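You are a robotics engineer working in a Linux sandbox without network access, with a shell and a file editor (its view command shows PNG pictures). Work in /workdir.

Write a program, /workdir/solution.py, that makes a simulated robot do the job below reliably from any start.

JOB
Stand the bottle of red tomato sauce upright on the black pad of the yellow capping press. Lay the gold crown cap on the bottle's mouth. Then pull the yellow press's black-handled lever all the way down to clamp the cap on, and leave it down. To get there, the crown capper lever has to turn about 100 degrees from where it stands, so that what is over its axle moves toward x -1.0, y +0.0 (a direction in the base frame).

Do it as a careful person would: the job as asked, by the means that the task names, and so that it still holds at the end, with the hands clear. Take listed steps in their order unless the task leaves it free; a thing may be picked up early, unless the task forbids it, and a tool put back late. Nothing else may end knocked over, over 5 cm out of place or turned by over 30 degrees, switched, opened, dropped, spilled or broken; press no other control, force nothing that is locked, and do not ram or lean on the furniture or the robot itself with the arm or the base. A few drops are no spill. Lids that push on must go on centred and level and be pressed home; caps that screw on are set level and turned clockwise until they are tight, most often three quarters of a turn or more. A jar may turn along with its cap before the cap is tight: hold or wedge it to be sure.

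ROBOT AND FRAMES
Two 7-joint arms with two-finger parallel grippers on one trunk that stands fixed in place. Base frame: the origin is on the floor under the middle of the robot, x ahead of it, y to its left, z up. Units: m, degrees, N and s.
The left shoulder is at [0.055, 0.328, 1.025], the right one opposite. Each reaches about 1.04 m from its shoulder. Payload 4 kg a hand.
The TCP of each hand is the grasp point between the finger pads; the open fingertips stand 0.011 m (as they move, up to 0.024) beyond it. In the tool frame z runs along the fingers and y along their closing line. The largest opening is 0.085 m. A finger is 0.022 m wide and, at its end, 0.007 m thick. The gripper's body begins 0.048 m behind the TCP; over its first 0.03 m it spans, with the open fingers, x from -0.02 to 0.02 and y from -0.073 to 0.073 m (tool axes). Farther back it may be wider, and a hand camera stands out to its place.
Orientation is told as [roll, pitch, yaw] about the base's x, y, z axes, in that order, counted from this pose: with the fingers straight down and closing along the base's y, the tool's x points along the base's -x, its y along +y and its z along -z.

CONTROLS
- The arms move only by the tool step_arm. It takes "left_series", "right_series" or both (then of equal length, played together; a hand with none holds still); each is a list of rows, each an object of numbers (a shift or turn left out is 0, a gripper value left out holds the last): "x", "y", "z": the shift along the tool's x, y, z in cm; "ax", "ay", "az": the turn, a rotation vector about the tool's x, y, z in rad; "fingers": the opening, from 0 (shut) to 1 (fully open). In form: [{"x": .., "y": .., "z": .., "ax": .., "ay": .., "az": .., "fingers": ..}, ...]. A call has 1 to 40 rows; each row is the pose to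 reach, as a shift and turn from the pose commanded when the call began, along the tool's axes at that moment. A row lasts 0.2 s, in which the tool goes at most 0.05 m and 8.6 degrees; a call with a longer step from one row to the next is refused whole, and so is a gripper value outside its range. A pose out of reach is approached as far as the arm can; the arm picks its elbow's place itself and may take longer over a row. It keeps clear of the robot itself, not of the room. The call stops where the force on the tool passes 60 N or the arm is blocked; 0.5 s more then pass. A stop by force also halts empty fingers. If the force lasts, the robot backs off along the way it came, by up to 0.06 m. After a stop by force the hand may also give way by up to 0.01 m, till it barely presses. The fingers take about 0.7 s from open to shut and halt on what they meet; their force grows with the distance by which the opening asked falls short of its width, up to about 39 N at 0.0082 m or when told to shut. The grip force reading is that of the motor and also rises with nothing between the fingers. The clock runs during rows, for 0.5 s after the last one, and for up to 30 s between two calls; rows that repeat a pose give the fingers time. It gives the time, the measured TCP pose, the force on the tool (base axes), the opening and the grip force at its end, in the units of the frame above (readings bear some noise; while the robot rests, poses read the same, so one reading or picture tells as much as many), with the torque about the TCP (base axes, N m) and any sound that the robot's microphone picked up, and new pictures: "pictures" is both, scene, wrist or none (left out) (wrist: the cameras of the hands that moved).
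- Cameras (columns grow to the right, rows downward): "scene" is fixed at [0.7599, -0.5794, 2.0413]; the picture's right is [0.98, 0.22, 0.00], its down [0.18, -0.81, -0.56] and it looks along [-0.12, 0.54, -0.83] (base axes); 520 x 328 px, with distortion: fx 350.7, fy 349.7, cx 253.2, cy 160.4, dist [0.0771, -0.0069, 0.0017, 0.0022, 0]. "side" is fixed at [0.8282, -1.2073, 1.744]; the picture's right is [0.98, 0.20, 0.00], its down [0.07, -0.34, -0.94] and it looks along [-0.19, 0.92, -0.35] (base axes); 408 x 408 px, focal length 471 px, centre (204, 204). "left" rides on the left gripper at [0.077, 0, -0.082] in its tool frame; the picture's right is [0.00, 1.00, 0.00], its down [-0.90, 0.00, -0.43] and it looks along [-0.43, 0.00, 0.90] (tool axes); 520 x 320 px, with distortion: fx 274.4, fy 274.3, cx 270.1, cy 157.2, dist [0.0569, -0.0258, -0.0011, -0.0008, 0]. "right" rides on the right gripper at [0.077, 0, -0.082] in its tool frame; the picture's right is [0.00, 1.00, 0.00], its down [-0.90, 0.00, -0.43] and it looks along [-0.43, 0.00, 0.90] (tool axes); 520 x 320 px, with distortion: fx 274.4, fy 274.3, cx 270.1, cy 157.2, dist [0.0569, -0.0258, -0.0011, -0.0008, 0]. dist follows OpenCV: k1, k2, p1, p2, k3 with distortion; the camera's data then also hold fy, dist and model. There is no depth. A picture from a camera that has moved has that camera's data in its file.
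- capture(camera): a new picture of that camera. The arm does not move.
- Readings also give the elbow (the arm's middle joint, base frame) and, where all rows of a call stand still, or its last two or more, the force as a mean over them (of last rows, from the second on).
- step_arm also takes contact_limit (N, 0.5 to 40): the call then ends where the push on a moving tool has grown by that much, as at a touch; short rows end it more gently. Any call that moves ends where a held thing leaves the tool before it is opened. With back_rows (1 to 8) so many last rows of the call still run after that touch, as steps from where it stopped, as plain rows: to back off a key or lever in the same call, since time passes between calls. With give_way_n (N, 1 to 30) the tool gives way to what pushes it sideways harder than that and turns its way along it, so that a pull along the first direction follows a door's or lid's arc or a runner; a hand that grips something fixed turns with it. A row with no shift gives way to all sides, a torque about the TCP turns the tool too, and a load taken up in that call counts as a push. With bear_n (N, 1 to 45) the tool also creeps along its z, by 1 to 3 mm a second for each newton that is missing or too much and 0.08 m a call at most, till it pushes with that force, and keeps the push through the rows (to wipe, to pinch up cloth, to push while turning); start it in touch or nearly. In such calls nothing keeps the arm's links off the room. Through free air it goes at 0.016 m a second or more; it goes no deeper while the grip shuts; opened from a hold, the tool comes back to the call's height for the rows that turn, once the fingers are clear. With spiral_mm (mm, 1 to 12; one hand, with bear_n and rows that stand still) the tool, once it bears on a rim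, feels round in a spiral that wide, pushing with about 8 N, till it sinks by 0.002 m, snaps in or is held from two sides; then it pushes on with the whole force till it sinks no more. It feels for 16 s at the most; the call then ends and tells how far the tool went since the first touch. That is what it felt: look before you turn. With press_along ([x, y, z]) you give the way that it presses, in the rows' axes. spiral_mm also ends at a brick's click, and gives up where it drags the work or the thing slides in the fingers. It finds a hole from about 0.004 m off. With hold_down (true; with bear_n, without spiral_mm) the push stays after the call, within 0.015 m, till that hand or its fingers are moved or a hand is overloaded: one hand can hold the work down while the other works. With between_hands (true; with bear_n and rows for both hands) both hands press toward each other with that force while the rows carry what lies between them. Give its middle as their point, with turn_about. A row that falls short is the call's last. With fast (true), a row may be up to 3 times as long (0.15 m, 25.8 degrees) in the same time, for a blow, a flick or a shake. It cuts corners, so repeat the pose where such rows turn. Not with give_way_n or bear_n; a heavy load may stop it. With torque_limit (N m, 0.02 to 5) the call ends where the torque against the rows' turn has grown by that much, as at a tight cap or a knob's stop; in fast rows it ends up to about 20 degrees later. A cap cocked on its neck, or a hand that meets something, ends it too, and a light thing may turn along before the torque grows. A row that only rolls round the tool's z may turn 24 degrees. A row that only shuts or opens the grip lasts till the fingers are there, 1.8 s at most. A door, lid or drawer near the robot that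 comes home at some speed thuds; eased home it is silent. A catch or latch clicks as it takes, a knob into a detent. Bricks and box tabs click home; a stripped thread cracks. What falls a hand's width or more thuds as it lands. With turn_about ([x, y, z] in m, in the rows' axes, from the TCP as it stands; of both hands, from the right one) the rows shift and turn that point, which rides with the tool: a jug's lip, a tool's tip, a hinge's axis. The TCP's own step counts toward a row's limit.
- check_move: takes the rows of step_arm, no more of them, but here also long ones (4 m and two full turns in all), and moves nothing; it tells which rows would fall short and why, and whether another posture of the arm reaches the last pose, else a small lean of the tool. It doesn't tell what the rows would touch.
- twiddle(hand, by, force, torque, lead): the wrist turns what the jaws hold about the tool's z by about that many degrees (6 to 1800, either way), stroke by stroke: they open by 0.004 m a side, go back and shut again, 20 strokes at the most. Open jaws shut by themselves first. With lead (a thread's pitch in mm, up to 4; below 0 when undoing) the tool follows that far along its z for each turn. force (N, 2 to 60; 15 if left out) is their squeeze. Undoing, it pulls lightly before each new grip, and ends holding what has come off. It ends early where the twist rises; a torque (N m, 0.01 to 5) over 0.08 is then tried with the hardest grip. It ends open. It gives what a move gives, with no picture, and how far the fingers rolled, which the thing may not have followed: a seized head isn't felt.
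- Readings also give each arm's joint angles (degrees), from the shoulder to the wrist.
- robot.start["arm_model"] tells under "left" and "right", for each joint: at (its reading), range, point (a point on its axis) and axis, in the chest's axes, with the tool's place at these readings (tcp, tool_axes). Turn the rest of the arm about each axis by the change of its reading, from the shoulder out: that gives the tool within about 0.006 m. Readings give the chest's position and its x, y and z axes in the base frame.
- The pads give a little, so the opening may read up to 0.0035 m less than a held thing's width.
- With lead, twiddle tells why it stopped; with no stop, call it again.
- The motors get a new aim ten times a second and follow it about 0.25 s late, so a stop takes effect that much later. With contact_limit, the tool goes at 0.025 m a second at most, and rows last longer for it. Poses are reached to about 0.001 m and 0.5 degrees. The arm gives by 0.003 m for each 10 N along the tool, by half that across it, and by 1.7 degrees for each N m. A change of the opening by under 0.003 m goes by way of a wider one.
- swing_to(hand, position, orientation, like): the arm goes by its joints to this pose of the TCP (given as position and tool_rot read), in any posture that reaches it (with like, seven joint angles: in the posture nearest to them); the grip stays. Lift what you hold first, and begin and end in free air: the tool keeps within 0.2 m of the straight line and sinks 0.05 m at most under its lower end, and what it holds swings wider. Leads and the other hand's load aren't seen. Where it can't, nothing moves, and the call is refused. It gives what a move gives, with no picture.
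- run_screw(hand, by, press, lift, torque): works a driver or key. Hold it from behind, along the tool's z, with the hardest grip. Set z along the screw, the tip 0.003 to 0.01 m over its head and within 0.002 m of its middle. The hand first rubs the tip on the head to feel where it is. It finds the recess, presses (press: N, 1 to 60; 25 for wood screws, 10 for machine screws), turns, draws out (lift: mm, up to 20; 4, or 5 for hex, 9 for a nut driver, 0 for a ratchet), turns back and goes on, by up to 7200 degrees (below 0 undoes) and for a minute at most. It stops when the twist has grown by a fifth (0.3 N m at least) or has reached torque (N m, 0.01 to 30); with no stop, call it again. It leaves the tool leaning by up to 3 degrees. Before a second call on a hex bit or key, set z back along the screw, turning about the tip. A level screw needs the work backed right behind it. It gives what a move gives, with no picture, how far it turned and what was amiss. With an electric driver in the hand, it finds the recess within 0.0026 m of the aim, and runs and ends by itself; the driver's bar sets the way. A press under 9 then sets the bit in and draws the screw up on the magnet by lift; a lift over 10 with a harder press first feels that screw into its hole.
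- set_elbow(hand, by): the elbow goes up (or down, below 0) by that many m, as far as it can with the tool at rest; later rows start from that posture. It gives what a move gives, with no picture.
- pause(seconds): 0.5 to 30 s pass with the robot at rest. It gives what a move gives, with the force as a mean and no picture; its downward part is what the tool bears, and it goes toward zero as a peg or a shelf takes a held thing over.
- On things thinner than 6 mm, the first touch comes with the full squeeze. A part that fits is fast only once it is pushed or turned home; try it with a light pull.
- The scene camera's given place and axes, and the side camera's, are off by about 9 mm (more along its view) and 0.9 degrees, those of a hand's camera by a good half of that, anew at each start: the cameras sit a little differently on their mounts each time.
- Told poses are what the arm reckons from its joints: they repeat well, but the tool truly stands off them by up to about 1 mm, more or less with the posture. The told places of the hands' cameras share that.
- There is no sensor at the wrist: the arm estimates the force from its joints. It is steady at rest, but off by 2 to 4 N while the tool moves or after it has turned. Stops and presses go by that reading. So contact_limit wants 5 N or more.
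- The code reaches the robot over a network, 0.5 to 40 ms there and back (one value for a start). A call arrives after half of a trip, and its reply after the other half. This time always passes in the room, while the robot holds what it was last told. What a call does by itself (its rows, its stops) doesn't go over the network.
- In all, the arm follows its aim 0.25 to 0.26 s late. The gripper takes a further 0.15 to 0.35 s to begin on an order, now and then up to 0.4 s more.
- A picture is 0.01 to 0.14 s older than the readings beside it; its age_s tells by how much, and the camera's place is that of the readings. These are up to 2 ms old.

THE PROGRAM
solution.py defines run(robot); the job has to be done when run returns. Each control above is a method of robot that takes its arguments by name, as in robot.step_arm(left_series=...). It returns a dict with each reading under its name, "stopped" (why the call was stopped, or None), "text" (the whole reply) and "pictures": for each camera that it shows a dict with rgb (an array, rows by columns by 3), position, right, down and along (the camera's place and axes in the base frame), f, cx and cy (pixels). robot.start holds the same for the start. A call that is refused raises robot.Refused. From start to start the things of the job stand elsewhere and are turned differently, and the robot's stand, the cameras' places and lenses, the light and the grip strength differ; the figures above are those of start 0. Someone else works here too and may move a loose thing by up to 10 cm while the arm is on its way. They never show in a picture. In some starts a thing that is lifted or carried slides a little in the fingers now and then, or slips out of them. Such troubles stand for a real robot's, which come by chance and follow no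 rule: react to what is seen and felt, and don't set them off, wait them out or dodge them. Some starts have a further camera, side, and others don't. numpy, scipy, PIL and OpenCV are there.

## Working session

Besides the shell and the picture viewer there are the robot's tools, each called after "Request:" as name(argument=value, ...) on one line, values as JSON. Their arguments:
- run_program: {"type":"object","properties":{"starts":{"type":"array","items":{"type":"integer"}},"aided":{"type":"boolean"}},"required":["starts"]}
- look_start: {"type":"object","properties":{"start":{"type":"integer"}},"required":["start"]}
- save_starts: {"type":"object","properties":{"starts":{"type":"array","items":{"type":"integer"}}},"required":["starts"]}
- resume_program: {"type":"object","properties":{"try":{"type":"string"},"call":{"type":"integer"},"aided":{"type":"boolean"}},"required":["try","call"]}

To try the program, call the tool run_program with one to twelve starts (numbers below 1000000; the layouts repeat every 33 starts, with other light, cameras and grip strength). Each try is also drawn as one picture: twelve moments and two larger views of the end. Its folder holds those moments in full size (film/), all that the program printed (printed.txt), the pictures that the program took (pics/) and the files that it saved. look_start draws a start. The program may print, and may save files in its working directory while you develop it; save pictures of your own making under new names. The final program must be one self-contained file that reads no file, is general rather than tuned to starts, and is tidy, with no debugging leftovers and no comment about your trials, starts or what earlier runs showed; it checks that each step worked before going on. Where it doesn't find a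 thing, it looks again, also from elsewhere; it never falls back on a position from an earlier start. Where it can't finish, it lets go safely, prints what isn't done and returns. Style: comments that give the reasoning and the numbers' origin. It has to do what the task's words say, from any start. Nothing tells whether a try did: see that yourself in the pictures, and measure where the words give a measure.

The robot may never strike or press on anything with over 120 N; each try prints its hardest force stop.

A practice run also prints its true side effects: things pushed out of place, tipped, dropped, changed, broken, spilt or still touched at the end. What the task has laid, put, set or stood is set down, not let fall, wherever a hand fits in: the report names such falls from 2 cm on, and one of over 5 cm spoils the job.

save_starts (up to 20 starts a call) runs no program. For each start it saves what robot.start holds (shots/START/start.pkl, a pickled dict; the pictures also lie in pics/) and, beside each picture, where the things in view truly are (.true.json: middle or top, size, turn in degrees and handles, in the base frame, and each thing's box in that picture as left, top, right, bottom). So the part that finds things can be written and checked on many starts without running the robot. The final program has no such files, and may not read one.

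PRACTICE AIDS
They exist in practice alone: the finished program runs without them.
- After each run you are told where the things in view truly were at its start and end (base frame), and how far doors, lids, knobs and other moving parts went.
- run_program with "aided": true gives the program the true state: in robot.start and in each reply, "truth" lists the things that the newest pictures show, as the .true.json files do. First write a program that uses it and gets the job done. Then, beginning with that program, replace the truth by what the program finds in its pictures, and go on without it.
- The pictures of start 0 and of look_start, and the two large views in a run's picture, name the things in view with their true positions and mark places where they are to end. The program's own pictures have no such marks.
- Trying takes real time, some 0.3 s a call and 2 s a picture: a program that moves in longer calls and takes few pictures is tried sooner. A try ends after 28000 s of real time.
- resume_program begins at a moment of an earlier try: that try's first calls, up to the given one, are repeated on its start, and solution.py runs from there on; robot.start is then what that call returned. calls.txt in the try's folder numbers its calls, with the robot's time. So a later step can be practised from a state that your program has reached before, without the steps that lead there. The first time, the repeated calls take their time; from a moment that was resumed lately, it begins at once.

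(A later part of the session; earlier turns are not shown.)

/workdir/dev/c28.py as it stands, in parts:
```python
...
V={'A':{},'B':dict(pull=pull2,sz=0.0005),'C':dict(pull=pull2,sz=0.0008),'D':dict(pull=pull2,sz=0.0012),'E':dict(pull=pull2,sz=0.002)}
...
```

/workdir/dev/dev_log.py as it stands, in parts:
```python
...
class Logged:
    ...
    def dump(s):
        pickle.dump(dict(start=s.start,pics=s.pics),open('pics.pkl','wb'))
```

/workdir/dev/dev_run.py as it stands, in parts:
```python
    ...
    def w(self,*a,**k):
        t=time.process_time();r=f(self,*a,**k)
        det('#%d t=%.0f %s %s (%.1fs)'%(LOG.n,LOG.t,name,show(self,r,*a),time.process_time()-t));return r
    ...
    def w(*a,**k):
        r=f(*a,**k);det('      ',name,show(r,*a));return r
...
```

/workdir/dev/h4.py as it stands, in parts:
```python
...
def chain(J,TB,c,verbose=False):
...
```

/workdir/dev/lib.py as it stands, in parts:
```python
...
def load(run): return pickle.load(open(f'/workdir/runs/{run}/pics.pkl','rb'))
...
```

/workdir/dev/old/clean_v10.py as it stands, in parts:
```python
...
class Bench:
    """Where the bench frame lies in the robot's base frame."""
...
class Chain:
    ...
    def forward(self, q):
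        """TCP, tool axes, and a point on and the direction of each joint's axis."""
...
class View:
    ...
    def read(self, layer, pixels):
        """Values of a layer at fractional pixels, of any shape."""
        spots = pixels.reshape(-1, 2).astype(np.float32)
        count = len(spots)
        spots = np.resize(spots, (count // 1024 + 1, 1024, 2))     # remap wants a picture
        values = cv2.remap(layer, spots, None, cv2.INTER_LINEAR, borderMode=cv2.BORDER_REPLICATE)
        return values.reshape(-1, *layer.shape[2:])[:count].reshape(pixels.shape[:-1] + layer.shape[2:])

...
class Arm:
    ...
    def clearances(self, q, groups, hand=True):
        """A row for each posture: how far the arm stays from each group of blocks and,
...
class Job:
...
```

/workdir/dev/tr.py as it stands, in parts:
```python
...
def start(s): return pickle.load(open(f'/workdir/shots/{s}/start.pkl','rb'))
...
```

Request:
run_program(starts=[2002,1983,1986,2003,2004,2005,2010,2011,2012,1990,1981,1987], aided=true)

```text
start 2002: the program ran to its end; ended at 359 s after 220 calls; force stops 0; side effects: none; picture: runs/062_start2002/film.png
truly, at the start (base frame, m): sauce bottle middle [0.632, -0.193, 0.97], turned 99.0 degrees; capper bottle stand top [0.736, 0.16, 0.87], turned -90.0 degrees; crown cap middle [0.934, 0.392, 0.863], turned 179.0 degrees; first sauce bottle mouth top [0.632, -0.193, 1.08], turned 99.0 degrees; crown capper lever middle [0.79, 0.116, 1.407], turned to 0.0 degrees (shut 0.0, open 105.0); brass weight middle [0.686, -0.3, 0.891], turned -90.0 degrees; brass weight middle [0.686, -0.37, 0.883], turned -90.0 degrees; brass weight middle [0.686, -0.425, 0.878], turned -90.0 degrees; crown capper ram middle [0.736, 0.16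, 1.243], slid to 0.0 (shut 0.0, open 0.088); brass weight middle [0.686, -0.47, 0.874], turned -90.0 degrees; brass weight middle [0.686, -0.51, 0.871], turned -90.0 degrees
truly, at the end (base frame, m): sauce bottle middle [0.736, 0.16, 0.98], turned 122.0 degrees; capper bottle stand top [0.736, 0.16, 0.87], turned -90.0 degrees; crown cap middle [-29.15, 38.05, -99.997], turned 131.0 degrees; first sauce bottle mouth top [0.736, 0.16, 1.09], turned 122.0 degrees; crown capper lever middle [0.599, 0.116, 1.247], turned to 103.2 degrees (shut 0.0, open 105.0); brass weight middle [0.686, -0.3, 0.891], turned -90.0 degrees; brass weight middle [0.686, -0.37, 0.883], turned -90.0 degrees; crown capper ram middle [0.736, 0.16, 1.156], slid to 0.0865 (shut 0.0, open 0.088); brass weight middle [0.686, -0.425, 0.878], turned -90.0 degrees; brass weight middle [0.686, -0.47, 0.874], turned -90.0 degrees; brass weight middle [0.686, -0.51, 0.871], turned -90.0 degrees
truly, parts that move: crown capper lever turns from 0 (shut) to 105 (open) degrees: 0 at the start, 0 to 103.3 on the way, 103.2 at the end; crown capper ram slides from 0 (shut) to 88 (open) mm: 0 at the start, 0 to 86.5 on the way, 86.5 at the end; bottle corker ram slides from 0 (shut) to 100 (open) mm: 0 at the start, 0 to 0 on the way, 0 at the end; bottle corker lever turns from 0 (shut) to 105 (open) degrees: 0 at the start, 0 to 0 on the way, 0 at the end; bottling bench cap drawer slides from 0 (shut) to 234 (open) mm: 0 at the start, 0 to 0 on the way, 0 at the end; bottling bench label drawer slides from 0 (shut) to 234 (open) mm: 0 at the start, 0 to 0 on the way, 0 at the end; left balance pan slides from 0 (shut) to 20 (open) mm: 0 at the start, 0 to 0 on the way, 0 at the end; balance beam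 turns from 0 (shut) to 8 (open) degrees: 0 at the start, 0 to 0 on the way, 0 at the end
   OTHER POSTURE #6 find_press/cal/calibrate/begin/swing/swing [-135.  -67.  -59.   44.  -21.  103. -119.] [ -1.  19. -59.  -1.  50.   1. -25.]
calls 220 cpu 19

start 1983: the program ran to its end; ended at 369 s after 200 calls; force stops 0; side effects: none; picture: runs/062_start1983/film.png
truly, at the start (base frame, m): sauce bottle middle [0.898, -0.204, 0.97], turned -88.0 degrees; capper bottle stand top [0.736, -0.04, 0.87], turned -90.0 degrees; crown cap middle [0.887, 0.147, 0.863], turned 157.0 degrees; first sauce bottle mouth top [0.898, -0.204, 1.08], turned -88.0 degrees; crown capper lever middle [0.79, -0.084, 1.407], turned to 0.0 degrees (shut 0.0, open 105.0); brass weight middle [0.686, -0.5, 0.891], turned -90.0 degrees
truly, at the end (base frame, m): sauce bottle middle [0.735, -0.04, 0.98], turned -88.0 degrees; capper bottle stand top [0.736, -0.04, 0.87], turned -90.0 degrees; crown cap middle [-29.15, 37.85, -99.997], turned 122.0 degrees; first sauce bottle mouth top [0.735, -0.04, 1.09], turned -88.0 degrees; crown capper lever middle [0.599, -0.084, 1.247], turned to 103.2 degrees (shut 0.0, open 105.0); brass weight middle [0.686, -0.5, 0.891], turned -90.0 degrees
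truly, parts that move: crown capper lever turns from 0 (shut) to 105 (open) degrees: 0 at the start, 0 to 103.3 on the way, 103.2 at the end; crown capper ram slides from 0 (shut) to 88 (open) mm: 0 at the start, 0 to 86.5 on the way, 86.5 at the end; bottle corker ram slides from 0 (shut) to 100 (open) mm: 0 at the start, 0 to 0 on the way, 0 at the end; bottling bench cap drawer slides from 0 (shut) to 234 (open) mm: 0 at the start, 0 to 0 on the way, 0 at the end; bottling bench cork drawer slides from 0 (shut) to 234 (open) mm: 0 at the start, 0 to 0 on the way, 0 at the end; bottle corker lever turns from 0 (shut) to 105 (open) degrees: 0 at the start, 0 to 0 on the way, 0 at the end; left balance pan slides from 0 (shut) to 20 (open) mm: 0 at the start, 0 to 0 on the way, 0 at the end
   OTHER POSTURE #30 stand_bottle/begin_work/cal/calibrate/begin/swing/swing [ -32.   74. -116.   94.   -3.   87.  169.] [  -6.  -28.   35.   -0.  154. -185. -143.]
   REFUSED swing_to stand_bottle/begin_work/cal/calibrate/begin/swing/swing it found no way there; nothing moved
   OTHER POSTURE #170 pull_lever/begin_work/begin/swing/swing [-148.  -78.  -35.   88. -118.   80.  -59.] [ 18.  23. -33.  -1.  26. -37.  11.]
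   OTHER POSTURE #171 pull_lever/begin_work/begin/swing/swing [-141.  -39.  -58.   75. -117.   61.  -51.] [ 11.  15. -18.  -0.  17. -20.   9.]
   OTHER POSTURE #186 press_lever/begin_work/begin/swing/swing [ -46.   50. -145.   96.   79.   62.   54.] [-16.  -8.   7.  -0. -17. -18.   9.]
   OTHER POSTURE #197 let_go/park/swing/swing [-104.   -0.  -47.   95.    9.   92.  -76.] [17. -0. 16.  0.  0.  0. -0.]
calls 200 cpu 16

start 1986: the program ran to its end; ended at 250 s after 164 calls; force stops 0; side effects: none; picture: runs/062_start1986/film.png
truly, at the start (base frame, m): sauce bottle middle [0.296, -0.565, 0.97], turned -39.0 degrees; capper bottle stand top [0.56, -0.686, 0.87], turned 180.0 degrees; crown cap middle [0.498, -0.556, 0.863], turned 174.0 degrees; first sauce bottle mouth top [0.296, -0.565, 1.08], turned -39.0 degrees; crown capper lever middle [0.516, -0.74, 1.407], turned to 0.0 degrees (shut 0.0, open 105.0); brass weight middle [0.1, -0.636, 0.891], turned 180.0 degrees; brass weight middle [0.03, -0.636, 0.883], turned -180.0 degrees; left balance pan middle [0.035, -0.886, 0.966], slid to 0.0 (shut 0.0, open 0.02); brass weight middle [-0.025, -0.636, 0.878], turned 180.0 degrees; brass weight middle [-0.07, -0.636, 0.874], turned 180.0 degrees; balance beam middle [-0.09, -0.887, 0.934], turned to 0.0 degrees (shut 0.0, open 8.0); crown capper ram middle [0.56, -0.686, 1.243], slid to 0.0 (shut 0.0, open 0.088); bottling bench label drawer middle [-0.04, -0.661, 0.752], slid to 0.0 (shut 0.0, open 0.234); bottling bench cap drawer middle [0.4, -0.661, 0.752], slid to 0.0 (shut 0.0, open 0.234)
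truly, at the end (base frame, m): sauce bottle middle [0.56, -0.687, 0.98], turned -9.0 degrees; crown cap middle [38.45, 29.2, -99.997], turned 174.0 degrees; first sauce bottle mouth top [0.56, -0.687, 1.09], turned -9.0 degrees; crown capper lever middle [0.516, -0.549, 1.247], turned to 103.2 degrees (shut 0.0, open 105.0); crown capper ram middle [0.56, -0.686, 1.156], slid to 0.0865 (shut 0.0, open 0.088); brass weight middle [0.1, -0.636, 0.891], turned 180.0 degrees; left balance pan middle [0.035, -0.886, 0.966], slid to 0.0 (shut 0.0, open 0.02); brass weight middle [0.03, -0.636, 0.883], turned -180.0 degrees
truly, parts that move: crown capper lever turns from 0 (shut) to 105 (open) degrees: 0 at the start, 0 to 103.3 on the way, 103.2 at the end; left balance pan slides from 0 (shut) to 20 (open) mm: 0 at the start, 0 to 0 on the way, 0 at the end; balance beam turns from 0 (shut) to 8 (open) degrees: 0 at the start, 0 to 0 on the way, 0 at the end; crown capper ram slides from 0 (shut) to 88 (open) mm: 0 at the start, 0 to 86.5 on the way, 86.5 at the end; bottling bench label drawer slides from 0 (shut) to 234 (open) mm: 0 at the start, 0 to 0 on the way, 0 at the end; bottling bench cap drawer slides from 0 (shut) to 234 (open) mm: 0 at the start, 0 to 0 on the way, 0 at the end; bottle corker ram slides from 0 (shut) to 100 (open) mm: 0 at the start, 0 to 0 on the way, 0 at the end; bottling bench cork drawer slides from 0 (shut) to 234 (open) mm: 0 at the start, 0 to 0 on the way, 0 at the end
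   OTHER POSTURE #164 let_go/park/swing/swing [-54.   0.  -5.  76.  16.  83. -58.] [26. -1. 26.  1.  0. -0.  0.]
calls 164 cpu 12

start 2003: the program ran to its end; ended at 239 s after 152 calls; force stops 0; side effects: none; picture: runs/062_start2003/film.png
truly, at the start (base frame, m): sauce bottle middle [0.957, 0.06, 0.97], turned 176.0 degrees; capper bottle stand top [0.686, 0.31, 0.87], turned -90.0 degrees; crown cap middle [0.618, 0.664, 0.863], turned 175.0 degrees; first sauce bottle mouth top [0.957, 0.06, 1.08], turned 176.0 degrees; crown capper lever middle [0.74, 0.266, 1.407], turned to 0.0 degrees (shut 0.0, open 105.0); crown capper ram middle [0.686, 0.31, 1.243], slid to 0.0 (shut 0.0, open 0.088); brass weight middle [0.586, -0.4, 0.868], turned -90.0 degrees; brass weight middle [0.636, -0.32, 0.874], turned -90.0 degrees; brass weight middle [0.636, -0.36, 0.871], turned -90.0 degrees; brass weight middle [0.636, -0.275, 0.878], turned -90.0 degrees; brass weight middle [0.636, -0.22, 0.883], turned -90.0 degrees; soap block middle [0.626, -0.51, 0.879], turned -10.0 degrees; brass weight middle [0.636, -0.15, 0.891], turned -90.0 degrees
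truly, at the end (base frame, m): sauce bottle middle [0.686, 0.31, 0.98], turned -135.0 degrees; capper bottle stand top [0.686, 0.31, 0.87], turned -90.0 degrees; crown cap middle [-29.2, 38.2, -99.997], turned 165.0 degrees; first sauce bottle mouth top [0.686, 0.31, 1.09], turned -135.0 degrees; crown capper lever middle [0.549, 0.266, 1.247], turned to 103.2 degrees (shut 0.0, open 105.0); crown capper ram middle [0.686, 0.31, 1.156], slid to 0.0865 (shut 0.0, open 0.088); brass weight middle [0.586, -0.4, 0.868], turned -90.0 degrees; brass weight middle [0.636, -0.32, 0.874], turned -90.0 degrees; brass weight middle [0.636, -0.36, 0.871], turned -90.0 degrees; brass weight middle [0.636, -0.275, 0.878], turned -90.0 degrees; brass weight middle [0.636, -0.22, 0.883], turned -90.0 degrees; brass weight middle [0.636, -0.15, 0.891], turned -90.0 degrees
truly, parts that move: crown capper lever turns from 0 (shut) to 105 (open) degrees: 0 at the start, 0 to 103.3 on the way, 103.2 at the end; crown capper ram slides from 0 (shut) to 88 (open) mm: 0 at the start, 0 to 86.5 on the way, 86.5 at the end; bottle corker ram slides from 0 (shut) to 100 (open) mm: 0 at the start, 0 to 0 on the way, 0 at the end; bottle corker lever turns from 0 (shut) to 105 (open) degrees: 0 at the start, 0 to 0 on the way, 0 at the end; bottling bench cap drawer slides from 0 (shut) to 234 (open) mm: 0 at the start, 0 to 0 on the way, 0 at the end; bottling bench cork drawer slides from 0 (shut) to 234 (open) mm: 0 at the start, 0 to 0 on the way, 0 at the end; left balance pan slides from 0 (shut) to 20 (open) mm: 0 at the start, 0 to 0 on the way, 0 at the end
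calls 152 cpu 14

start 2004: the program ran to its end; ended at 295 s after 201 calls; force stops 0; side effects: none; picture: runs/062_start2004/film.png
truly, at the start (base frame, m): sauce bottle middle [0.583, -0.346, 0.97], turned 75.0 degrees; capper bottle stand top [0.736, -0.04, 0.87], turned -90.0 degrees; crown cap middle [0.631, 0.249, 0.863], turned -170.0 degrees; first sauce bottle mouth top [0.583, -0.346, 1.08], turned 75.0 degrees; crown capper lever middle [0.79, -0.084, 1.407], turned to 0.0 degrees (shut 0.0, open 105.0); brass weight middle [0.686, -0.5, 0.891], turned -90.0 degrees
truly, at the end (base frame, m): sauce bottle middle [0.736, -0.04, 0.98], turned 79.0 degrees; capper bottle stand top [0.736, -0.04, 0.87], turned -90.0 degrees; crown cap middle [-29.15, 37.85, -99.997], turned -174.0 degrees; first sauce bottle mouth top [0.736, -0.04, 1.09], turned 79.0 degrees; crown capper lever middle [0.599, -0.084, 1.247], turned to 103.2 degrees (shut 0.0, open 105.0); brass weight middle [0.686, -0.5, 0.891], turned -90.0 degrees
truly, parts that move: crown capper lever turns from 0 (shut) to 105 (open) degrees: 0 at the start, 0 to 103.3 on the way, 103.2 at the end; crown capper ram slides from 0 (shut) to 88 (open) mm: 0 at the start, 0 to 86.5 on the way, 86.5 at the end; bottle corker ram slides from 0 (shut) to 100 (open) mm: 0 at the start, 0 to 0 on the way, 0 at the end; bottling bench cap drawer slides from 0 (shut) to 234 (open) mm: 0 at the start, 0 to 0 on the way, 0 at the end; bottle corker lever turns from 0 (shut) to 105 (open) degrees: 0 at the start, 0 to 0 on the way, 0 at the end; bottling bench cork drawer slides from 0 (shut) to 234 (open) mm: 0 at the start, 0 to 0 on the way, 0 at the end; left balance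 pan slides from 0 (shut) to 20 (open) mm: 0 at the start, 0 to 0 on the way, 0 at the end
calls 201 cpu 16

start 2005: the program ran to its end; ended at 349 s after 211 calls; force stops 0; side effects: none; picture: runs/062_start2005/film.png
truly, at the start (base frame, m): sauce bottle middle [0.716, -0.432, 0.97], turned -147.0 degrees; capper bottle stand top [0.846, -0.054, 0.87], turned -135.0 degrees; crown cap middle [0.914, 0.017, 0.863], turned 13.0 degrees; first sauce bottle mouth top [0.716, -0.432, 1.08], turned -147.0 degrees; crown capper lever middle [0.852, -0.123, 1.407], turned to 0.0 degrees (shut 0.0, open 105.0); brass weight middle [0.436, -0.393, 0.883], turned -135.0 degrees; brass weight middle [0.485, -0.344, 0.891], turned -135.0 degrees; brass weight middle [0.397, -0.432, 0.878], turned -135.0 degrees; brass weight middle [0.365, -0.464, 0.874], turned -135.0 degrees; brass weight middle [0.337, -0.492, 0.871], turned -135.0 degrees; brass weight middle [0.273, -0.485, 0.868], turned -135.0 degrees; left balance pan middle [0.616, -0.566, 0.966], slid to 0.0 (shut 0.0, open 0.02); soap block middle [0.223, -0.591, 0.879], turned -55.0 degrees; balance beam middle [0.528, -0.655, 0.934], turned to 0.0 degrees (shut 0.0, open 8.0); right balance pan middle [0.439, -0.743, 0.966], slid to 0.0 (shut 0.0, open 0.02)
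truly, at the end (base frame, m): sauce bottle middle [0.848, -0.054, 0.98], turned -117.0 degrees; capper bottle stand top [0.846, -0.054, 0.87], turned -135.0 degrees; crown cap middle [6.505, 47.871, -99.997], turned 6.0 degrees; first sauce bottle mouth top [0.848, -0.054, 1.09], turned -117.0 degrees; crown capper lever middle [0.718, 0.012, 1.247], turned to 103.2 degrees (shut 0.0, open 105.0); brass weight middle [0.436, -0.393, 0.883], turned -135.0 degrees; brass weight middle [0.485, -0.344, 0.891], turned -135.0 degrees; brass weight middle [0.397, -0.432, 0.878], turned -135.0 degrees; brass weight middle [0.365, -0.464, 0.874], turned -135.0 degrees; brass weight middle [0.337, -0.492, 0.871], turned -135.0 degrees; brass weight middle [0.273, -0.485, 0.868], turned -135.0 degrees; left balance pan middle [0.616, -0.566, 0.966], slid to 0.0 (shut 0.0, open 0.02); soap block middle [0.223, -0.591, 0.879], turned -55.0 degrees; balance beam middle [0.528, -0.655, 0.934], turned to 0.0 degrees (shut 0.0, open 8.0); right balance pan middle [0.439, -0.743, 0.966], slid to 0.0 (shut 0.0, open 0.02)
truly, parts that move: crown capper lever turns from 0 (shut) to 105 (open) degrees: 0 at the start, 0 to 103.3 on the way, 103.2 at the end; left balance pan slides from 0 (shut) to 20 (open) mm: 0 at the start, 0 to 0 on the way, 0 at the end; balance beam turns from 0 (shut) to 8 (open) degrees: 0 at the start, 0 to 0 on the way, 0 at the end; right balance pan slides from 0 (shut) to 20 (open) mm: 0 at the start, 0 to 0 on the way, 0 at the end; crown capper ram slides from 0 (shut) to 88 (open) mm: 0 at the start, 0 to 86.5 on the way, 86.5 at the end; bottle corker ram slides from 0 (shut) to 100 (open) mm: 0 at the start, 0 to 0 on the way, 0 at the end; bottling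 bench cap drawer slides from 0 (shut) to 234 (open) mm: 0 at the start, 0 to 0 on the way, 0 at the end; bottling bench cork drawer slides from 0 (shut) to 234 (open) mm: 0 at the start, 0 to 0 on the way, 0 at the end
   OTHER POSTURE #177 press_lever/begin_work/cal/calibrate/begin/swing/park/swing/swing [138. -78.  53.  82.  34.  63. 110.] [-10.  32.  47.   0. -67.   1.  51.]
   OTHER POSTURE #208 let_go/park/swing/swing [ 36.  -2.  -8.  74. -78.   8.  47.] [-15.   0. -14.  -0.  -2.   1.   2.]
calls 211 cpu 16

start 2010: the program ran to its end; ended at 325 s after 182 calls; force stops 0; side effects: none; picture: runs/062_start2010/film.png
truly, at the start (base frame, m): sauce bottle middle [0.89, -0.354, 0.97], turned -45.0 degrees; capper bottle stand top [0.846, -0.054, 0.87], turned -135.0 degrees; crown cap middle [0.943, 0.013, 0.863], turned -171.0 degrees; first sauce bottle mouth top [0.89, -0.354, 1.08], turned -45.0 degrees; crown capper lever middle [0.852, -0.123, 1.407], turned to 0.0 degrees (shut 0.0, open 105.0); brass weight middle [0.436, -0.393, 0.883], turned -135.0 degrees; brass weight middle [0.485, -0.344, 0.891], turned -135.0 degrees; brass weight middle [0.397, -0.432, 0.878], turned -135.0 degrees; brass weight middle [0.365, -0.464, 0.874], turned -135.0 degrees; brass weight middle [0.337, -0.492, 0.871], turned -135.0 degrees; brass weight middle [0.273, -0.485, 0.868], turned -135.0 degrees; left balance pan middle [0.616, -0.566, 0.966], slid to 0.0 (shut 0.0, open 0.02); soap block middle [0.223, -0.591, 0.879], turned -55.0 degrees; bottling bench label drawer middle [0.404, -0.46, 0.752], slid to 0.0 (shut 0.0, open 0.234); balance beam middle [0.528, -0.655, 0.934], turned to 0.0 degrees (shut 0.0, open 8.0); right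 balance pan middle [0.439, -0.743, 0.966], slid to 0.0 (shut 0.0, open 0.02)
truly, at the end (base frame, m): sauce bottle middle [0.847, -0.054, 0.98], turned -45.0 degrees; capper bottle stand top [0.846, -0.054, 0.87], turned -135.0 degrees; crown cap middle [6.505, 47.871, -99.997], turned -166.0 degrees; first sauce bottle mouth top [0.847, -0.054, 1.09], turned -45.0 degrees; crown capper lever middle [0.718, 0.012, 1.247], turned to 103.2 degrees (shut 0.0, open 105.0); brass weight middle [0.436, -0.393, 0.883], turned -135.0 degrees; brass weight middle [0.485, -0.344, 0.891], turned -135.0 degrees; brass weight middle [0.397, -0.432, 0.878], turned -135.0 degrees; brass weight middle [0.365, -0.464, 0.874], turned -135.0 degrees; brass weight middle [0.337, -0.492, 0.871], turned -135.0 degrees; brass weight middle [0.273, -0.485, 0.868], turned -135.0 degrees; left balance pan middle [0.616, -0.566, 0.966], slid to 0.0 (shut 0.0, open 0.02); soap block middle [0.223, -0.591, 0.879], turned -55.0 degrees; bottling bench label drawer middle [0.404, -0.46, 0.752], slid to 0.0 (shut 0.0, open 0.234); balance beam middle [0.528, -0.655, 0.934], turned to 0.0 degrees (shut 0.0, open 8.0); right balance pan middle [0.439, -0.743, 0.966], slid to 0.0 (shut 0.0, open 0.02)
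truly, parts that move: crown capper lever turns from 0 (shut) to 105 (open) degrees: 0 at the start, 0 to 103.3 on the way, 103.2 at the end; left balance pan slides from 0 (shut) to 20 (open) mm: 0 at the start, 0 to 0 on the way, 0 at the end; bottling bench label drawer slides from 0 (shut) to 234 (open) mm: 0 at the start, 0 to 0 on the way, 0 at the end; balance beam turns from 0 (shut) to 8 (open) degrees: 0 at the start, 0 to 0 on the way, 0 at the end; right balance pan slides from 0 (shut) to 20 (open) mm: 0 at the start, 0 to 0 on the way, 0 at the end; crown capper ram slides from 0 (shut) to 88 (open) mm: 0 at the start, 0 to 86.5 on the way, 86.5 at the end; bottle corker ram slides from 0 (shut) to 100 (open) mm: 0 at the start, 0 to 0 on the way, 0 at the end; bottling bench cap drawer slides from 0 (shut) to 234 (open) mm: 0 at the start, 0 to 0 on the way, 0 at the end
calls 182 cpu 10

start 2011: the program ran to its end; ended at 332 s after 190 calls; force stops 0; side effects: none; picture: runs/062_start2011/film.png
truly, at the start (base frame, m): sauce bottle middle [0.548, -0.148, 0.97], turned 28.0 degrees; capper bottle stand top [0.81, -0.089, 0.87], turned -135.0 degrees; crown cap middle [0.849, 0.0, 0.863], turned 127.0 degrees; first sauce bottle mouth top [0.548, -0.148, 1.08], turned 28.0 degrees; crown capper lever middle [0.817, -0.158, 1.407], turned to 0.0 degrees (shut 0.0, open 105.0); brass weight middle [0.45, -0.379, 0.891], turned -135.0 degrees; brass weight middle [0.4, -0.429, 0.883], turned -135.0 degrees; brass weight middle [0.361, -0.467, 0.878], turned -135.0 degrees; brass weight middle [0.33, -0.499, 0.874], turned -135.0 degrees; brass weight middle [0.301, -0.528, 0.871], turned -135.0 degrees; left balance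 pan middle [0.581, -0.602, 0.966], slid to 0.0 (shut 0.0, open 0.02); balance beam middle [0.493, -0.691, 0.934], turned to 0.0 degrees (shut 0.0, open 8.0); soap block middle [0.188, -0.626, 0.879], turned -55.0 degrees
truly, at the end (base frame, m): sauce bottle middle [0.812, -0.09, 0.98], turned 43.0 degrees; capper bottle stand top [0.81, -0.089, 0.87], turned -135.0 degrees; crown cap middle [6.47, 47.836, -99.997], turned 123.0 degrees; first sauce bottle mouth top [0.812, -0.09, 1.09], turned 43.0 degrees; crown capper lever middle [0.683, -0.024, 1.247], turned to 103.2 degrees (shut 0.0, open 105.0); brass weight middle [0.45, -0.379, 0.891], turned -135.0 degrees; brass weight middle [0.4, -0.429, 0.883], turned -135.0 degrees; brass weight middle [0.361, -0.467, 0.878], turned -135.0 degrees; brass weight middle [0.33, -0.499, 0.874], turned -135.0 degrees; brass weight middle [0.301, -0.528, 0.871], turned -135.0 degrees; left balance pan middle [0.581, -0.602, 0.966], slid to 0.0 (shut 0.0, open 0.02); balance beam middle [0.493, -0.691, 0.934], turned to 0.0 degrees (shut 0.0, open 8.0); soap block middle [0.188, -0.626, 0.879], turned -55.0 degrees
truly, parts that move: crown capper lever turns from 0 (shut) to 105 (open) degrees: 0 at the start, 0 to 103.3 on the way, 103.2 at the end; left balance pan slides from 0 (shut) to 20 (open) mm: 0 at the start, 0 to 0 on the way, 0 at the end; balance beam turns from 0 (shut) to 8 (open) degrees: 0 at the start, 0 to 0 on the way, 0 at the end; crown capper ram slides from 0 (shut) to 88 (open) mm: 0 at the start, 0 to 86.5 on the way, 86.5 at the end; bottle corker ram slides from 0 (shut) to 100 (open) mm: 0 at the start, 0 to 0 on the way, 0 at the end; bottling bench cap drawer slides from 0 (shut)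 to 234 (open) mm: 0 at the start, 0 to 0 on the way, 0 at the end; bottle corker lever turns from 0 (shut) to 105 (open) degrees: 0 at the start, 0 to 0 on the way, 0 at the end; bottling bench cork drawer slides from 0 (shut) to 234 (open) mm: 0 at the start, 0 to 0 on the way, 0 at the end
calls 190 cpu 22

start 2012: the program ran to its end; ended at 268 s after 156 calls; force stops 0; side effects: none; picture: runs/062_start2012/film.png
truly, at the start (base frame, m): sauce bottle middle [0.959, -0.098, 0.97], turned -99.0 degrees; capper bottle stand top [0.736, 0.16, 0.87], turned -90.0 degrees; crown cap middle [0.611, 0.224, 0.863], turned 1.0 degrees; first sauce bottle mouth top [0.959, -0.098, 1.08], turned -99.0 degrees; crown capper lever middle [0.79, 0.116, 1.407], turned to 0.0 degrees (shut 0.0, open 105.0); brass weight middle [0.686, -0.3, 0.891], turned -90.0 degrees; brass weight middle [0.686, -0.37, 0.883], turned -90.0 degrees; brass weight middle [0.686, -0.425, 0.878], turned -90.0 degrees; crown capper ram middle [0.736, 0.16, 1.243], slid to 0.0 (shut 0.0, open 0.088); brass weight middle [0.686, -0.47, 0.874], turned -90.0 degrees; brass weight middle [0.686, -0.51, 0.871], turned -90.0 degrees
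truly, at the end (base frame, m): sauce bottle middle [0.736, 0.159, 0.98], turned -83.0 degrees; capper bottle stand top [0.736, 0.16, 0.87], turned -90.0 degrees; crown cap middle [-29.15, 38.05, -99.997], turned -33.0 degrees; first sauce bottle mouth top [0.736, 0.159, 1.09], turned -83.0 degrees; crown capper lever middle [0.599, 0.116, 1.247], turned to 103.2 degrees (shut 0.0, open 105.0); crown capper ram middle [0.736, 0.16, 1.156], slid to 0.0865 (shut 0.0, open 0.088); brass weight middle [0.686, -0.425, 0.878], turned -90.0 degrees; brass weight middle [0.636, -0.55, 0.868], turned -90.0 degrees; brass weight middle [0.686, -0.51, 0.871], turned -90.0 degrees
truly, parts that move: crown capper lever turns from 0 (shut) to 105 (open) degrees: 0 at the start, 0 to 103.2 on the way, 103.2 at the end; crown capper ram slides from 0 (shut) to 88 (open) mm: 0 at the start, 0 to 86.5 on the way, 86.5 at the end; bottle corker ram slides from 0 (shut) to 100 (open) mm: 0 at the start, 0 to 0 on the way, 0 at the end; bottle corker lever turns from 0 (shut) to 105 (open) degrees: 0 at the start, 0 to 0 on the way, 0 at the end; bottling bench cap drawer slides from 0 (shut) to 234 (open) mm: 0 at the start, 0 to 0 on the way, 0 at the end; left balance pan slides from 0 (shut) to 20 (open) mm: 0 at the start, 0 to 0 on the way, 0 at the end; bottling bench label drawer slides from 0 (shut) to 234 (open) mm: 0 at the start, 0 to 0 on the way, 0 at the end; balance beam turns from 0 (shut) to 8 (open) degrees: 0 at the start, 0 to 0 on the way, 0 at the end
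   OTHER POSTURE #56 stand_bottle/begin_work/begin/swing/swing [-145.  -42.  -75.   87.   46.  -89.    2.] [  1.  14. -19.  -0.  14.  15.  12.]
   OTHER POSTURE #126 pull_lever/begin_work/begin/swing/swing [-142.  -39.  -61.   79.   89.  -66.   38.] [  8.  12. -14.  -0.  18.  18.  -3.]
calls 156 cpu 11

start 1990: the program ran to its end; ended at 359 s after 211 calls; force stops 0; side effects: none; picture: runs/062_start1990/film.png
truly, at the start (base frame, m): sauce bottle middle [0.898, -0.237, 0.97], turned -32.0 degrees; capper bottle stand top [0.736, 0.16, 0.87], turned -90.0 degrees; crown cap middle [0.642, 0.232, 0.863], turned -5.0 degrees; first sauce bottle mouth top [0.898, -0.237, 1.08], turned -32.0 degrees; crown capper lever middle [0.79, 0.116, 1.407], turned to 0.0 degrees (shut 0.0, open 105.0); brass weight middle [0.686, -0.3, 0.891], turned -90.0 degrees; brass weight middle [0.686, -0.37, 0.883], turned -90.0 degrees; brass weight middle [0.686, -0.425, 0.878], turned -90.0 degrees; crown capper ram middle [0.736, 0.16, 1.243], slid to 0.0 (shut 0.0, open 0.088); brass weight middle [0.686, -0.47, 0.874], turned -90.0 degrees; brass weight middle [0.686, -0.51, 0.871], turned -90.0 degrees
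truly, at the end (base frame, m): sauce bottle middle [0.736, 0.158, 0.98], turned 28.0 degrees; capper bottle stand top [0.736, 0.16, 0.87], turned -90.0 degrees; crown cap middle [-29.15, 38.05, -99.997], turned 0.0 degrees; first sauce bottle mouth top [0.736, 0.158, 1.09], turned 28.0 degrees; crown capper lever middle [0.599, 0.116, 1.247], turned to 103.2 degrees (shut 0.0, open 105.0); brass weight middle [0.686, -0.3, 0.891], turned -90.0 degrees; brass weight middle [0.686, -0.37, 0.883], turned -90.0 degrees; crown capper ram middle [0.736, 0.16, 1.156], slid to 0.0865 (shut 0.0, open 0.088); brass weight middle [0.686, -0.425, 0.878], turned -90.0 degrees; brass weight middle [0.686, -0.47, 0.874], turned -90.0 degrees; brass weight middle [0.636, -0.55, 0.868], turned -90.0 degrees; brass weight middle [0.686, -0.51, 0.871], turned -90.0 degrees
truly, parts that move: crown capper lever turns from 0 (shut) to 105 (open) degrees: 0 at the start, 0 to 103.3 on the way, 103.2 at the end; crown capper ram slides from 0 (shut) to 88 (open) mm: 0 at the start, 0 to 86.5 on the way, 86.5 at the end; bottle corker ram slides from 0 (shut) to 100 (open) mm: 0 at the start, 0 to 0 on the way, 0 at the end; bottling bench cap drawer slides from 0 (shut) to 234 (open) mm: 0 at the start, 0 to 0 on the way, 0 at the end; bottle corker lever turns from 0 (shut) to 105 (open) degrees: 0 at the start, 0 to 0 on the way, 0 at the end; left balance pan slides from 0 (shut) to 20 (open) mm: 0 at the start, 0 to 0 on the way, 0 at the end; bottling bench label drawer slides from 0 (shut) to 234 (open) mm: 0 at the start, 0 to 0 on the way, 0 at the end; balance beam turns from 0 (shut) to 8 (open) degrees: 0 at the start, 0 to 0 on the way, 0 at the end
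   OTHER POSTURE #19 stand_bottle/search_bottle/search/look_at/begin_work/begin/swing/swing [ -39.   51. -118.   58.   61.   79.   45.] [ -5.  -8.  16.   0. -19.  -9.   8.]
calls 211 cpu 13

start 1981: the program ran to its end; ended at 399 s after 215 calls; force stops 0; side effects: none; picture: runs/062_start1981/film.png
truly, at the start (base frame, m): sauce bottle middle [0.616, -0.115, 0.97], turned 1.0 degrees; capper bottle stand top [0.81, -0.089, 0.87], turned -135.0 degrees; crown cap middle [0.889, 0.22, 0.863], turned 128.0 degrees; first sauce bottle mouth top [0.616, -0.115, 1.08], turned 1.0 degrees; crown capper lever middle [0.817, -0.158, 1.407], turned to 0.0 degrees (shut 0.0, open 105.0); brass weight middle [0.45, -0.379, 0.891], turned -135.0 degrees; brass weight middle [0.4, -0.429, 0.883], turned -135.0 degrees; brass weight middle [0.361, -0.467, 0.878], turned -135.0 degrees; brass weight middle [0.33, -0.499, 0.874], turned -135.0 degrees; brass weight middle [0.301, -0.528, 0.871], turned -135.0 degrees; left balance pan middle [0.581, -0.602, 0.966], slid to 0.0 (shut 0.0, open 0.02); bottling bench label drawer middle [0.369, -0.496, 0.752], slid to 0.0 (shut 0.0, open 0.234); balance beam middle [0.493, -0.691, 0.934], turned to 0.0 degrees (shut 0.0, open 8.0); soap block middle [0.188, -0.626, 0.879], turned -55.0 degrees
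truly, at the end (base frame, m): sauce bottle middle [0.81, -0.087, 0.98], turned 1.0 degrees; capper bottle stand top [0.81, -0.089, 0.87], turned -135.0 degrees; crown cap middle [6.47, 47.836, -99.997], turned 122.0 degrees; first sauce bottle mouth top [0.81, -0.087, 1.09], turned 1.0 degrees; crown capper lever middle [0.683, -0.024, 1.247], turned to 103.2 degrees (shut 0.0, open 105.0); brass weight middle [0.45, -0.379, 0.891], turned -135.0 degrees; brass weight middle [0.4, -0.429, 0.883], turned -135.0 degrees; brass weight middle [0.361, -0.467, 0.878], turned -135.0 degrees; brass weight middle [0.33, -0.499, 0.874], turned -135.0 degrees; brass weight middle [0.301, -0.528, 0.871], turned -135.0 degrees; left balance pan middle [0.581, -0.602, 0.966], slid to 0.0 (shut 0.0, open 0.02); bottling bench label drawer middle [0.369, -0.496, 0.752], slid to 0.0 (shut 0.0, open 0.234); balance beam middle [0.493, -0.691, 0.934], turned to 0.0 degrees (shut 0.0, open 8.0); soap block middle [0.188, -0.626, 0.879], turned -55.0 degrees
truly, parts that move: crown capper lever turns from 0 (shut) to 105 (open) degrees: 0 at the start, 0 to 103.3 on the way, 103.2 at the end; left balance pan slides from 0 (shut) to 20 (open) mm: 0 at the start, 0 to 0 on the way, 0 at the end; bottling bench label drawer slides from 0 (shut) to 234 (open) mm: 0 at the start, 0 to 0 on the way, 0 at the end; balance beam turns from 0 (shut) to 8 (open) degrees: 0 at the start, 0 to 0 on the way, 0 at the end; crown capper ram slides from 0 (shut) to 88 (open) mm: 0 at the start, 0 to 86.5 on the way, 86.5 at the end; bottle corker ram slides from 0 (shut) to 100 (open) mm: 0 at the start, 0 to 0 on the way, 0 at the end; bottling bench cap drawer slides from 0 (shut) to 234 (open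) mm: 0 at the start, 0 to 0 on the way, 0 at the end; bottling bench cork drawer slides from 0 (shut) to 234 (open) mm: 0 at the start, 0 to 0 on the way, 0 at the end
   OTHER POSTURE #18 find_press/cal/calibrate/begin/swing/swing [ 79.  71. 137.  77. -82.  81.   4.] [ 11. -16. -25.   0.  29. -23.  -9.]
   REFUSED swing_to lay_cap/fetch_cap/begin_work/cal/calibrate/begin/swing/swing it found no way there; nothing moved
   OTHER POSTURE #121 lay_cap/fetch_cap/begin_work/cal/calibrate/begin/swing/swing [ 47.  47.  92.  47.  99.  86. 156.] [ -6. -10. -34.  -1.  29.  14.   5.]
   OTHER POSTURE #185 pull_lever/begin_work/begin/swing/swing [131. -59.  60.  85.  95.  48. 124.] [ -5.   9.  11.   0. -11. -12.   0.]
   OTHER POSTURE #186 pull_lever/begin_work/begin/swing/swing [138. -68.  59.  80. 123.  18. 122.] [-107.   98.    3.    0.  -83.  -87.  -30.]
   OTHER POSTURE #189 pull_lever/begin_work/begin/swing/swing [113. -47.  55.  80. 100.   1. 121.] [-20.  26.  26.   0. -27. -37.  -9.]
   OTHER POSTURE #190 pull_lever/begin_work/begin/swing/swing [107. -33.  76.  78.  77. -16.  65.] [ -4.   9.  12.   0.  -4. -12.  -9.]
calls 215 cpu 13

start 1987: the program ran to its end; ended at 285 s after 187 calls; force stops 0; side effects: none; picture: runs/062_start1987/film.png
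truly, at the start (base frame, m): sauce bottle middle [0.591, -0.317, 0.97], turned -135.0 degrees; capper bottle stand top [0.846, -0.054, 0.87], turned -135.0 degrees; crown cap middle [0.86, 0.076, 0.863], turned -97.0 degrees; first sauce bottle mouth top [0.591, -0.317, 1.08], turned -135.0 degrees; crown capper lever middle [0.852, -0.123, 1.407], turned to 0.0 degrees (shut 0.0, open 105.0); brass weight middle [0.436, -0.393, 0.883], turned -135.0 degrees; brass weight middle [0.485, -0.344, 0.891], turned -135.0 degrees; brass weight middle [0.397, -0.432, 0.878], turned -135.0 degrees; brass weight middle [0.365, -0.464, 0.874], turned -135.0 degrees; brass weight middle [0.337, -0.492, 0.871], turned -135.0 degrees; brass weight middle [0.273, -0.485, 0.868], turned -135.0 degrees; left balance pan middle [0.616, -0.566, 0.966], slid to 0.0 (shut 0.0, open 0.02); soap block middle [0.223, -0.591, 0.879], turned -55.0 degrees; bottling bench label drawer middle [0.404, -0.46, 0.752], slid to 0.0 (shut 0.0, open 0.234); balance beam middle [0.528, -0.655, 0.934], turned to 0.0 degrees (shut 0.0, open 8.0); right balance pan middle [0.439, -0.743, 0.966], slid to 0.0 (shut 0.0, open 0.02)
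truly, at the end (base frame, m): sauce bottle middle [0.846, -0.054, 0.98], turned -105.0 degrees; capper bottle stand top [0.846, -0.054, 0.87], turned -135.0 degrees; crown cap middle [6.505, 47.871, -99.997], turned -102.0 degrees; first sauce bottle mouth top [0.846, -0.054, 1.09], turned -105.0 degrees; crown capper lever middle [0.718, 0.012, 1.247], turned to 103.2 degrees (shut 0.0, open 105.0); brass weight middle [0.436, -0.393, 0.883], turned -135.0 degrees; brass weight middle [0.485, -0.344, 0.891], turned -135.0 degrees; brass weight middle [0.397, -0.432, 0.878], turned -135.0 degrees; brass weight middle [0.365, -0.464, 0.874], turned -135.0 degrees; brass weight middle [0.337, -0.492, 0.871], turned -135.0 degrees; brass weight middle [0.273, -0.485, 0.868], turned -135.0 degrees; left balance pan middle [0.616, -0.566, 0.966], slid to 0.0 (shut 0.0, open 0.02); soap block middle [0.223, -0.591, 0.879], turned -55.0 degrees; bottling bench label drawer middle [0.404, -0.46, 0.752], slid to 0.0 (shut 0.0, open 0.234); balance beam middle [0.528, -0.655, 0.934], turned to 0.0 degrees (shut 0.0, open 8.0); right balance pan middle [0.439, -0.743, 0.966], slid to 0.0 (shut 0.0, open 0.02)
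truly, parts that move: crown capper lever turns from 0 (shut) to 105 (open) degrees: 0 at the start, 0 to 103.3 on the way, 103.2 at the end; left balance pan slides from 0 (shut) to 20 (open) mm: 0 at the start, 0 to 0 on the way, 0 at the end; bottling bench label drawer slides from 0 (shut) to 234 (open) mm: 0 at the start, 0 to 0 on the way, 0 at the end; balance beam turns from 0 (shut) to 8 (open) degrees: 0 at the start, 0 to 0 on the way, 0 at the end; right balance pan slides from 0 (shut) to 20 (open) mm: 0 at the start, 0 to 0 on the way, 0 at the end; crown capper ram slides from 0 (shut) to 88 (open) mm: 0 at the start, 0 to 86.5 on the way, 86.5 at the end; bottle corker ram slides from 0 (shut) to 100 (open) mm: 0 at the start, 0 to 0 on the way, 0 at the end; bottling bench cap drawer slides from 0 (shut) to 234 (open) mm: 0 at the start, 0 to 0 on the way, 0 at the end
calls 187 cpu 12
```

```bash
cd /workdir/dev; cat > c52.py <<'E'
import re,glob,pickle
exec(open('/workdir/dev/old/clean_v10.py').read())
np.set_printoptions(precision=1,suppress=True,linewidth=200)
S0=pickle.load(open('/workdir/shots/22/start.pkl','rb'))
class Rb: start=S0
job=Job(Rb);job.bench=Bench(2,2,0);A={a.name:a for a in job.arms}
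rows=[]
for f in sorted(glob.glob('/workdir/runs/0[56]*/swings.txt')):
    last={};ln=-9
    for l in open(f):
        if l.startswith('REFUSED'):
            d=eval(l[8:]);rows.append(dict(run=f.split('/')[3],n=ln+1,hand=d['hand'],like=np.array(d['like']),dq=None,frm=last.get(d['hand'])));continue
        m=re.match(r'#(\d+) t=\S+ dt=(\S+) (\w+) like \[(.*?)\] dq \[(.*?)\]',l)
        like,dq=(np.array(m[i].split(),float) for i in(4,5))
        rows.append(dict(run=f.split('/')[3],n=int(m[1]),hand=m[3],like=like,dq=dq,frm=last.get(m[3]) if int(m[1])-ln<=3 else None,dt=float(m[2])))
        last[m[3]]=like+dq;ln=int(m[1])
for r in rows:
    a=A[r['hand']];q=np.radians(r['like']);p,R,pts,ax=a.chain.forward(q[None])
    J=np.concatenate([np.cross(ax[0],p[0]-pts[0]),0.2*ax[0]],1).T;U,s,V=np.linalg.svd(J);r['null']=V[-1]*np.sign(V[-1][2]);r['smin']=s[-1]
    r['elbow']=pts[0,3];r['p']=p[0];r['R']=R[0];r['wrist']=pts[0,5];r['self']=a.clearances(q[None],[])[0,-1]
    r['s']=None if r['dq'] is None else r['null']@r['dq']
pickle.dump(rows,open('sw.pkl','wb'))
ok=[r for r in rows if r['dq'] is not None];mx=np.array([np.abs(r['dq']).max() for r in ok])
print(len(rows),np.histogram(mx,[0,1,2,3,4,5,6,7,8,10,12,17,25,50,400])[0])
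for r in rows:
    if r['dq'] is None or np.abs(r['dq']).max()>9: print(r['run'][9:],r['n'],r['hand'][0],r['like'].round(),None if r['dq'] is None else r['dq'].round(),'from',None if r['frm'] is None else (r['frm']-r['like']).round(),'smin %.3f self %.3f'%(r['smin'],r['self']),'elb',(r['elbow']*100).round(),'p',(r['p']*100).round())
E
python3 c52.py | sed 's/\. /,/g; s/  */ /g; s/, /,/g'
```

```text
917 [234 217 183 117 68 42 17 8 7 2 4 5 6 4]
1026 38 r [ -47,50,-128,106,-23,-74,-1.] [-29,-25,12,-0,-2,20,-41.] from [ 10,7,24,5,-10,10,6.] smin 0.084 self 0.216 elb [ 27,-57,130.] p [ 57,-27,155.]
1026 140 l [-141,-72,-126,84,-120,-64,-7.] None from [ 18,9,-5,-2,-12,9,4.] smin 0.077 self 0.198 elb [ 36,6,115.] p [ 64,50,104.]
1981 18 r [ 79,71,137,77,-82,81,4.] [ 11,-16,-25,0,29,-23,-9.] from [ -9,-10,-27,-21,25,1,-51.] smin 0.081 self 0.061 elb [ 15,6,116.] p [ 62,-1,122.]
1981 119 l [ 57,32,67,88,108,50,136.] None from [ 15,-22,-3,1,-25,18,1.] smin 0.058 self 0.067 elb [ 19,15,138.] p [ 68,41,146.]
1981 121 l [ 47,48,92,47,99,86,156.] [ -6,-10,-34,-1,29,14,6.] from [ 13,-19,-15,21,-8,-9,-9.] smin 0.056 self 0.182 elb [ 28,11,130.] p [ 42,26,171.]
1981 185 r [131,-59,60,85,94,48,124.] [ -5,9,11,0,-11,-12,0.] from [ -8,10,2,4,-30,28,3.] smin 0.056 self 0.253 elb [ 30,-60,124.] p [ 74,-25,134.]
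1981 186 r [138,-68,59,80,123,18,122.] [-107,98,3,0,-83,-87,-30.] from [-13,18,11,4,-40,17,3.] smin 0.032 self 0.241 elb [ 35,-58,119.] p [ 76,-22,146.]
1981 189 r [113,-47,55,80,100,1,121.] [-20,26,26,0,-27,-37,-9.] from [-31,27,2,-0,-21,-26,-12.] smin 0.009 self 0.267 elb [ 19,-61,132.] p [ 58,-25,165.]
1981 190 r [107,-33,76,78,77,-16,65.] [ -4,9,12,0,-4,-12,-9.] from [-14,12,6,3,-3,-19,47.] smin 0.020 self 0.280 elb [ 14,-54,138.] p [ 63,-27,163.]
1983 30 r [ -32,74,-116,94,-3,87,169.] [ -6,-28,35,-0,154,-186,-143.] from [ -3,-17,13,-12,28,-4,-7.] smin 0.119 self 0.154 elb [ 39,-56,114.] p [ 23,-14,120.]
1983 37 r [-38,90,-84,86,-21,47,117.] None from [ 14,-14,9,-30,32,15,37.] smin 0.080 self 0.209 elb [ 38,-60,103.] p [ 59,-6,106.]
1983 125 l [-132,-8,-167,110,99,-8,-4.] [ 9,-1,11,-0,-2,-2,2.] from [ 11,-16,15,-10,-37,15,1.] smin 0.010 self 0.084 elb [ 9,28,144.] p [ 51,-7,114.]
1983 170 r [-148,-78,-35,88,-118,80,-59.] [ 18,23,-33,-1,26,-37,11.] from [ 20,29,-22,1,49,6,-45.] smin 0.090 self 0.215 elb [ 41,-11,111.] p [ 74,-41,127.]
1983 171 r [-140,-39,-58,75,-117,61,-51.] [ 11,15,-18,-0,17,-20,10.] from [ 11,-16,-10,12,26,-18,3.] smin 0.071 self 0.140 elb [ 26,-15,135.] p [ 68,-44,154.]
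1983 186 r [ -46,50,-144,96,79,62,54.] [-16,-8,7,-0,-17,-18,9.] from None smin 0.075 self 0.199 elb [ 27,-57,130.] p [ 46,-9,140.]
1983 197 r [-104,-0,-47,95,9,92,-76.] [17,-0,16,0,0,0,-0.] from [31,2,-8,-7,14,-6,66.] smin 0.069 self 0.135 elb [ 5,-32,145.] p [ 16,-58,111.]
1986 164 r [-54,0,-5,76,16,83,-58.] [26,-1,26,1,0,-0,0.] from [ 47,-5,25,-11,15,-6,52.] smin 0.090 self 0.148 elb [ 6,-34,145.] p [ 27,-70,124.]
1990 19 l [ -39,51,-118,58,61,79,45.] [ -4,-8,16,0,-19,-9,8.] from None smin 0.066 self 0.263 elb [ 30,54,130.] p [ 66,23,131.]
2002 6 l [-135,-67,-59,44,-21,103,-119.] [ -1,18,-59,-0,50,1,-25.] from [ 12,25,7,25,7,-10,-0.] smin 0.061 self 0.182 elb [ 33,5,118.] p [ 56,35,126.]
2005 177 r [138,-78,53,82,34,63,110.] [-10,32,48,0,-67,1,51.] from [-19,34,-6,6,-13,1,-2.] smin 0.081 self 0.228 elb [ 37,-60,112.] p [ 54,-11,125.]
2005 208 l [ 36,-2,-8,74,-78,8,47.] [-15,0,-14,-0,-2,1,2.] from [-26,11,-26,-6,-35,-31,-32.] smin 0.009 self 0.081 elb [ 5,34,145.] p [ 45,-10,163.]
2010 148 l [ 87,-2,68,82,-10,84,29.] [-12,1,-10,-0,-2,0,1.] from [-14,14,-4,-6,-18,-9,-57.] smin 0.035 self 0.143 elb [ 7,34,145.] p [ 42,15,120.]
2012 56 r [-145,-42,-75,87,46,-89,2.] [ 1,14,-19,-0,14,15,12.] from [ 10,-13,-14,-3,4,2,-4.] smin 0.099 self 0.173 elb [ 29,-16,133.] p [ 71,-30,141.]
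2012 126 r [-142,-39,-61,79,89,-66,38.] [ 8,12,-14,-0,18,18,-2.] from [ 14,-6,-15,-4,1,-4,9.] smin 0.073 self 0.148 elb [ 27,-16,135.] p [ 66,-51,139.]
```

```bash
cd /workdir/dev; cat > c53.py <<'E'
import pickle,numpy as np
np.set_printoptions(precision=3,suppress=True,linewidth=200)
rows=[r for r in pickle.load(open('sw.pkl','rb')) if r['dq'] is not None]
import cv2
img=np.full((400,1200,3),255,np.uint8)
for h,hand in enumerate(('left','right')):
    R=[r for r in rows if r['hand']==hand];N=np.array([r['null'] for r in R]);Q=np.array([r['like'] for r in R]);s=np.array([r['s'] for r in R]);small=np.abs(s)<10
    X=np.c_[N*Q,N];w=np.linalg.lstsq(X[small],s[small],rcond=None)[0];pr=X@w
    print(hand,len(R),'R2',1-np.var((s-pr)[small])/np.var(s[small]),w[:7],w[7:])
    print(' big:',[(round(a),round(b,1)) for a,b in zip(s[~small],pr[~small])])
    for a,b in zip(pr,s): cv2.circle(img,(int(200+400*h+a*30),int(200-np.clip(b,-19,19)*10)),2,(0,0,255),-1)
R=[r for r in rows if r['frm'] is not None]
for r in R: cv2.circle(img,(int(1000+2*(r['null']@(r['frm']-r['like']))),int(200-np.clip(r['s'],-19,19)*10)),2,(255,0,0),-1)
cv2.imwrite('/workdir/t.png',img)
E
python3 c53.py
```

```text
left 366 R2 0.5762890326387677 [-0.045 -0.083 -0.036 -0.911 -0.037 -0.024 -0.046] [-1.363  0.173  0.154 68.901 -0.656  1.371 -1.222]
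 big: [(-48, np.float64(0.2)), (-11, np.float64(-3.1)), (12, np.float64(3.9)), (15, np.float64(8.4)), (29, np.float64(4.6)), (10, np.float64(2.6)), (-82, np.float64(1.0)), (10, np.float64(6.5)), (10, np.float64(6.5)), (10, np.float64(6.0)), (12, np.float64(6.3)), (-11, np.float64(5.1)), (11, np.float64(2.9)), (-21, np.float64(-1.5)), (-16, np.float64(-5.2))]
right 548 R2 0.469229353976784 [-0.034 -0.036 -0.048  0.221 -0.04  -0.047 -0.039] [-0.1    1.762 -0.622  9.397 -0.287  2.562  0.159]
 big: [(60, np.float64(2.4)), (-49, np.float64(-5.7)), (22, np.float64(3.1)), (74, np.float64(1.9)), (22, np.float64(-0.3)), (-132, np.float64(-1.4)), (-63, np.float64(-5.2)), (-38, np.float64(-4.4)), (32, np.float64(2.2)), (11, np.float64(2.6)), (23, np.float64(4.0)), (10, np.float64(6.2)), (37, np.float64(1.5)), (-11, np.float64(-2.2)), (97, np.float64(0.4)), (11, np.float64(-2.2)), (-11, np.float64(-2.1)), (-33, np.float64(-2.3)), (-32, np.float64(-2.7))]
```

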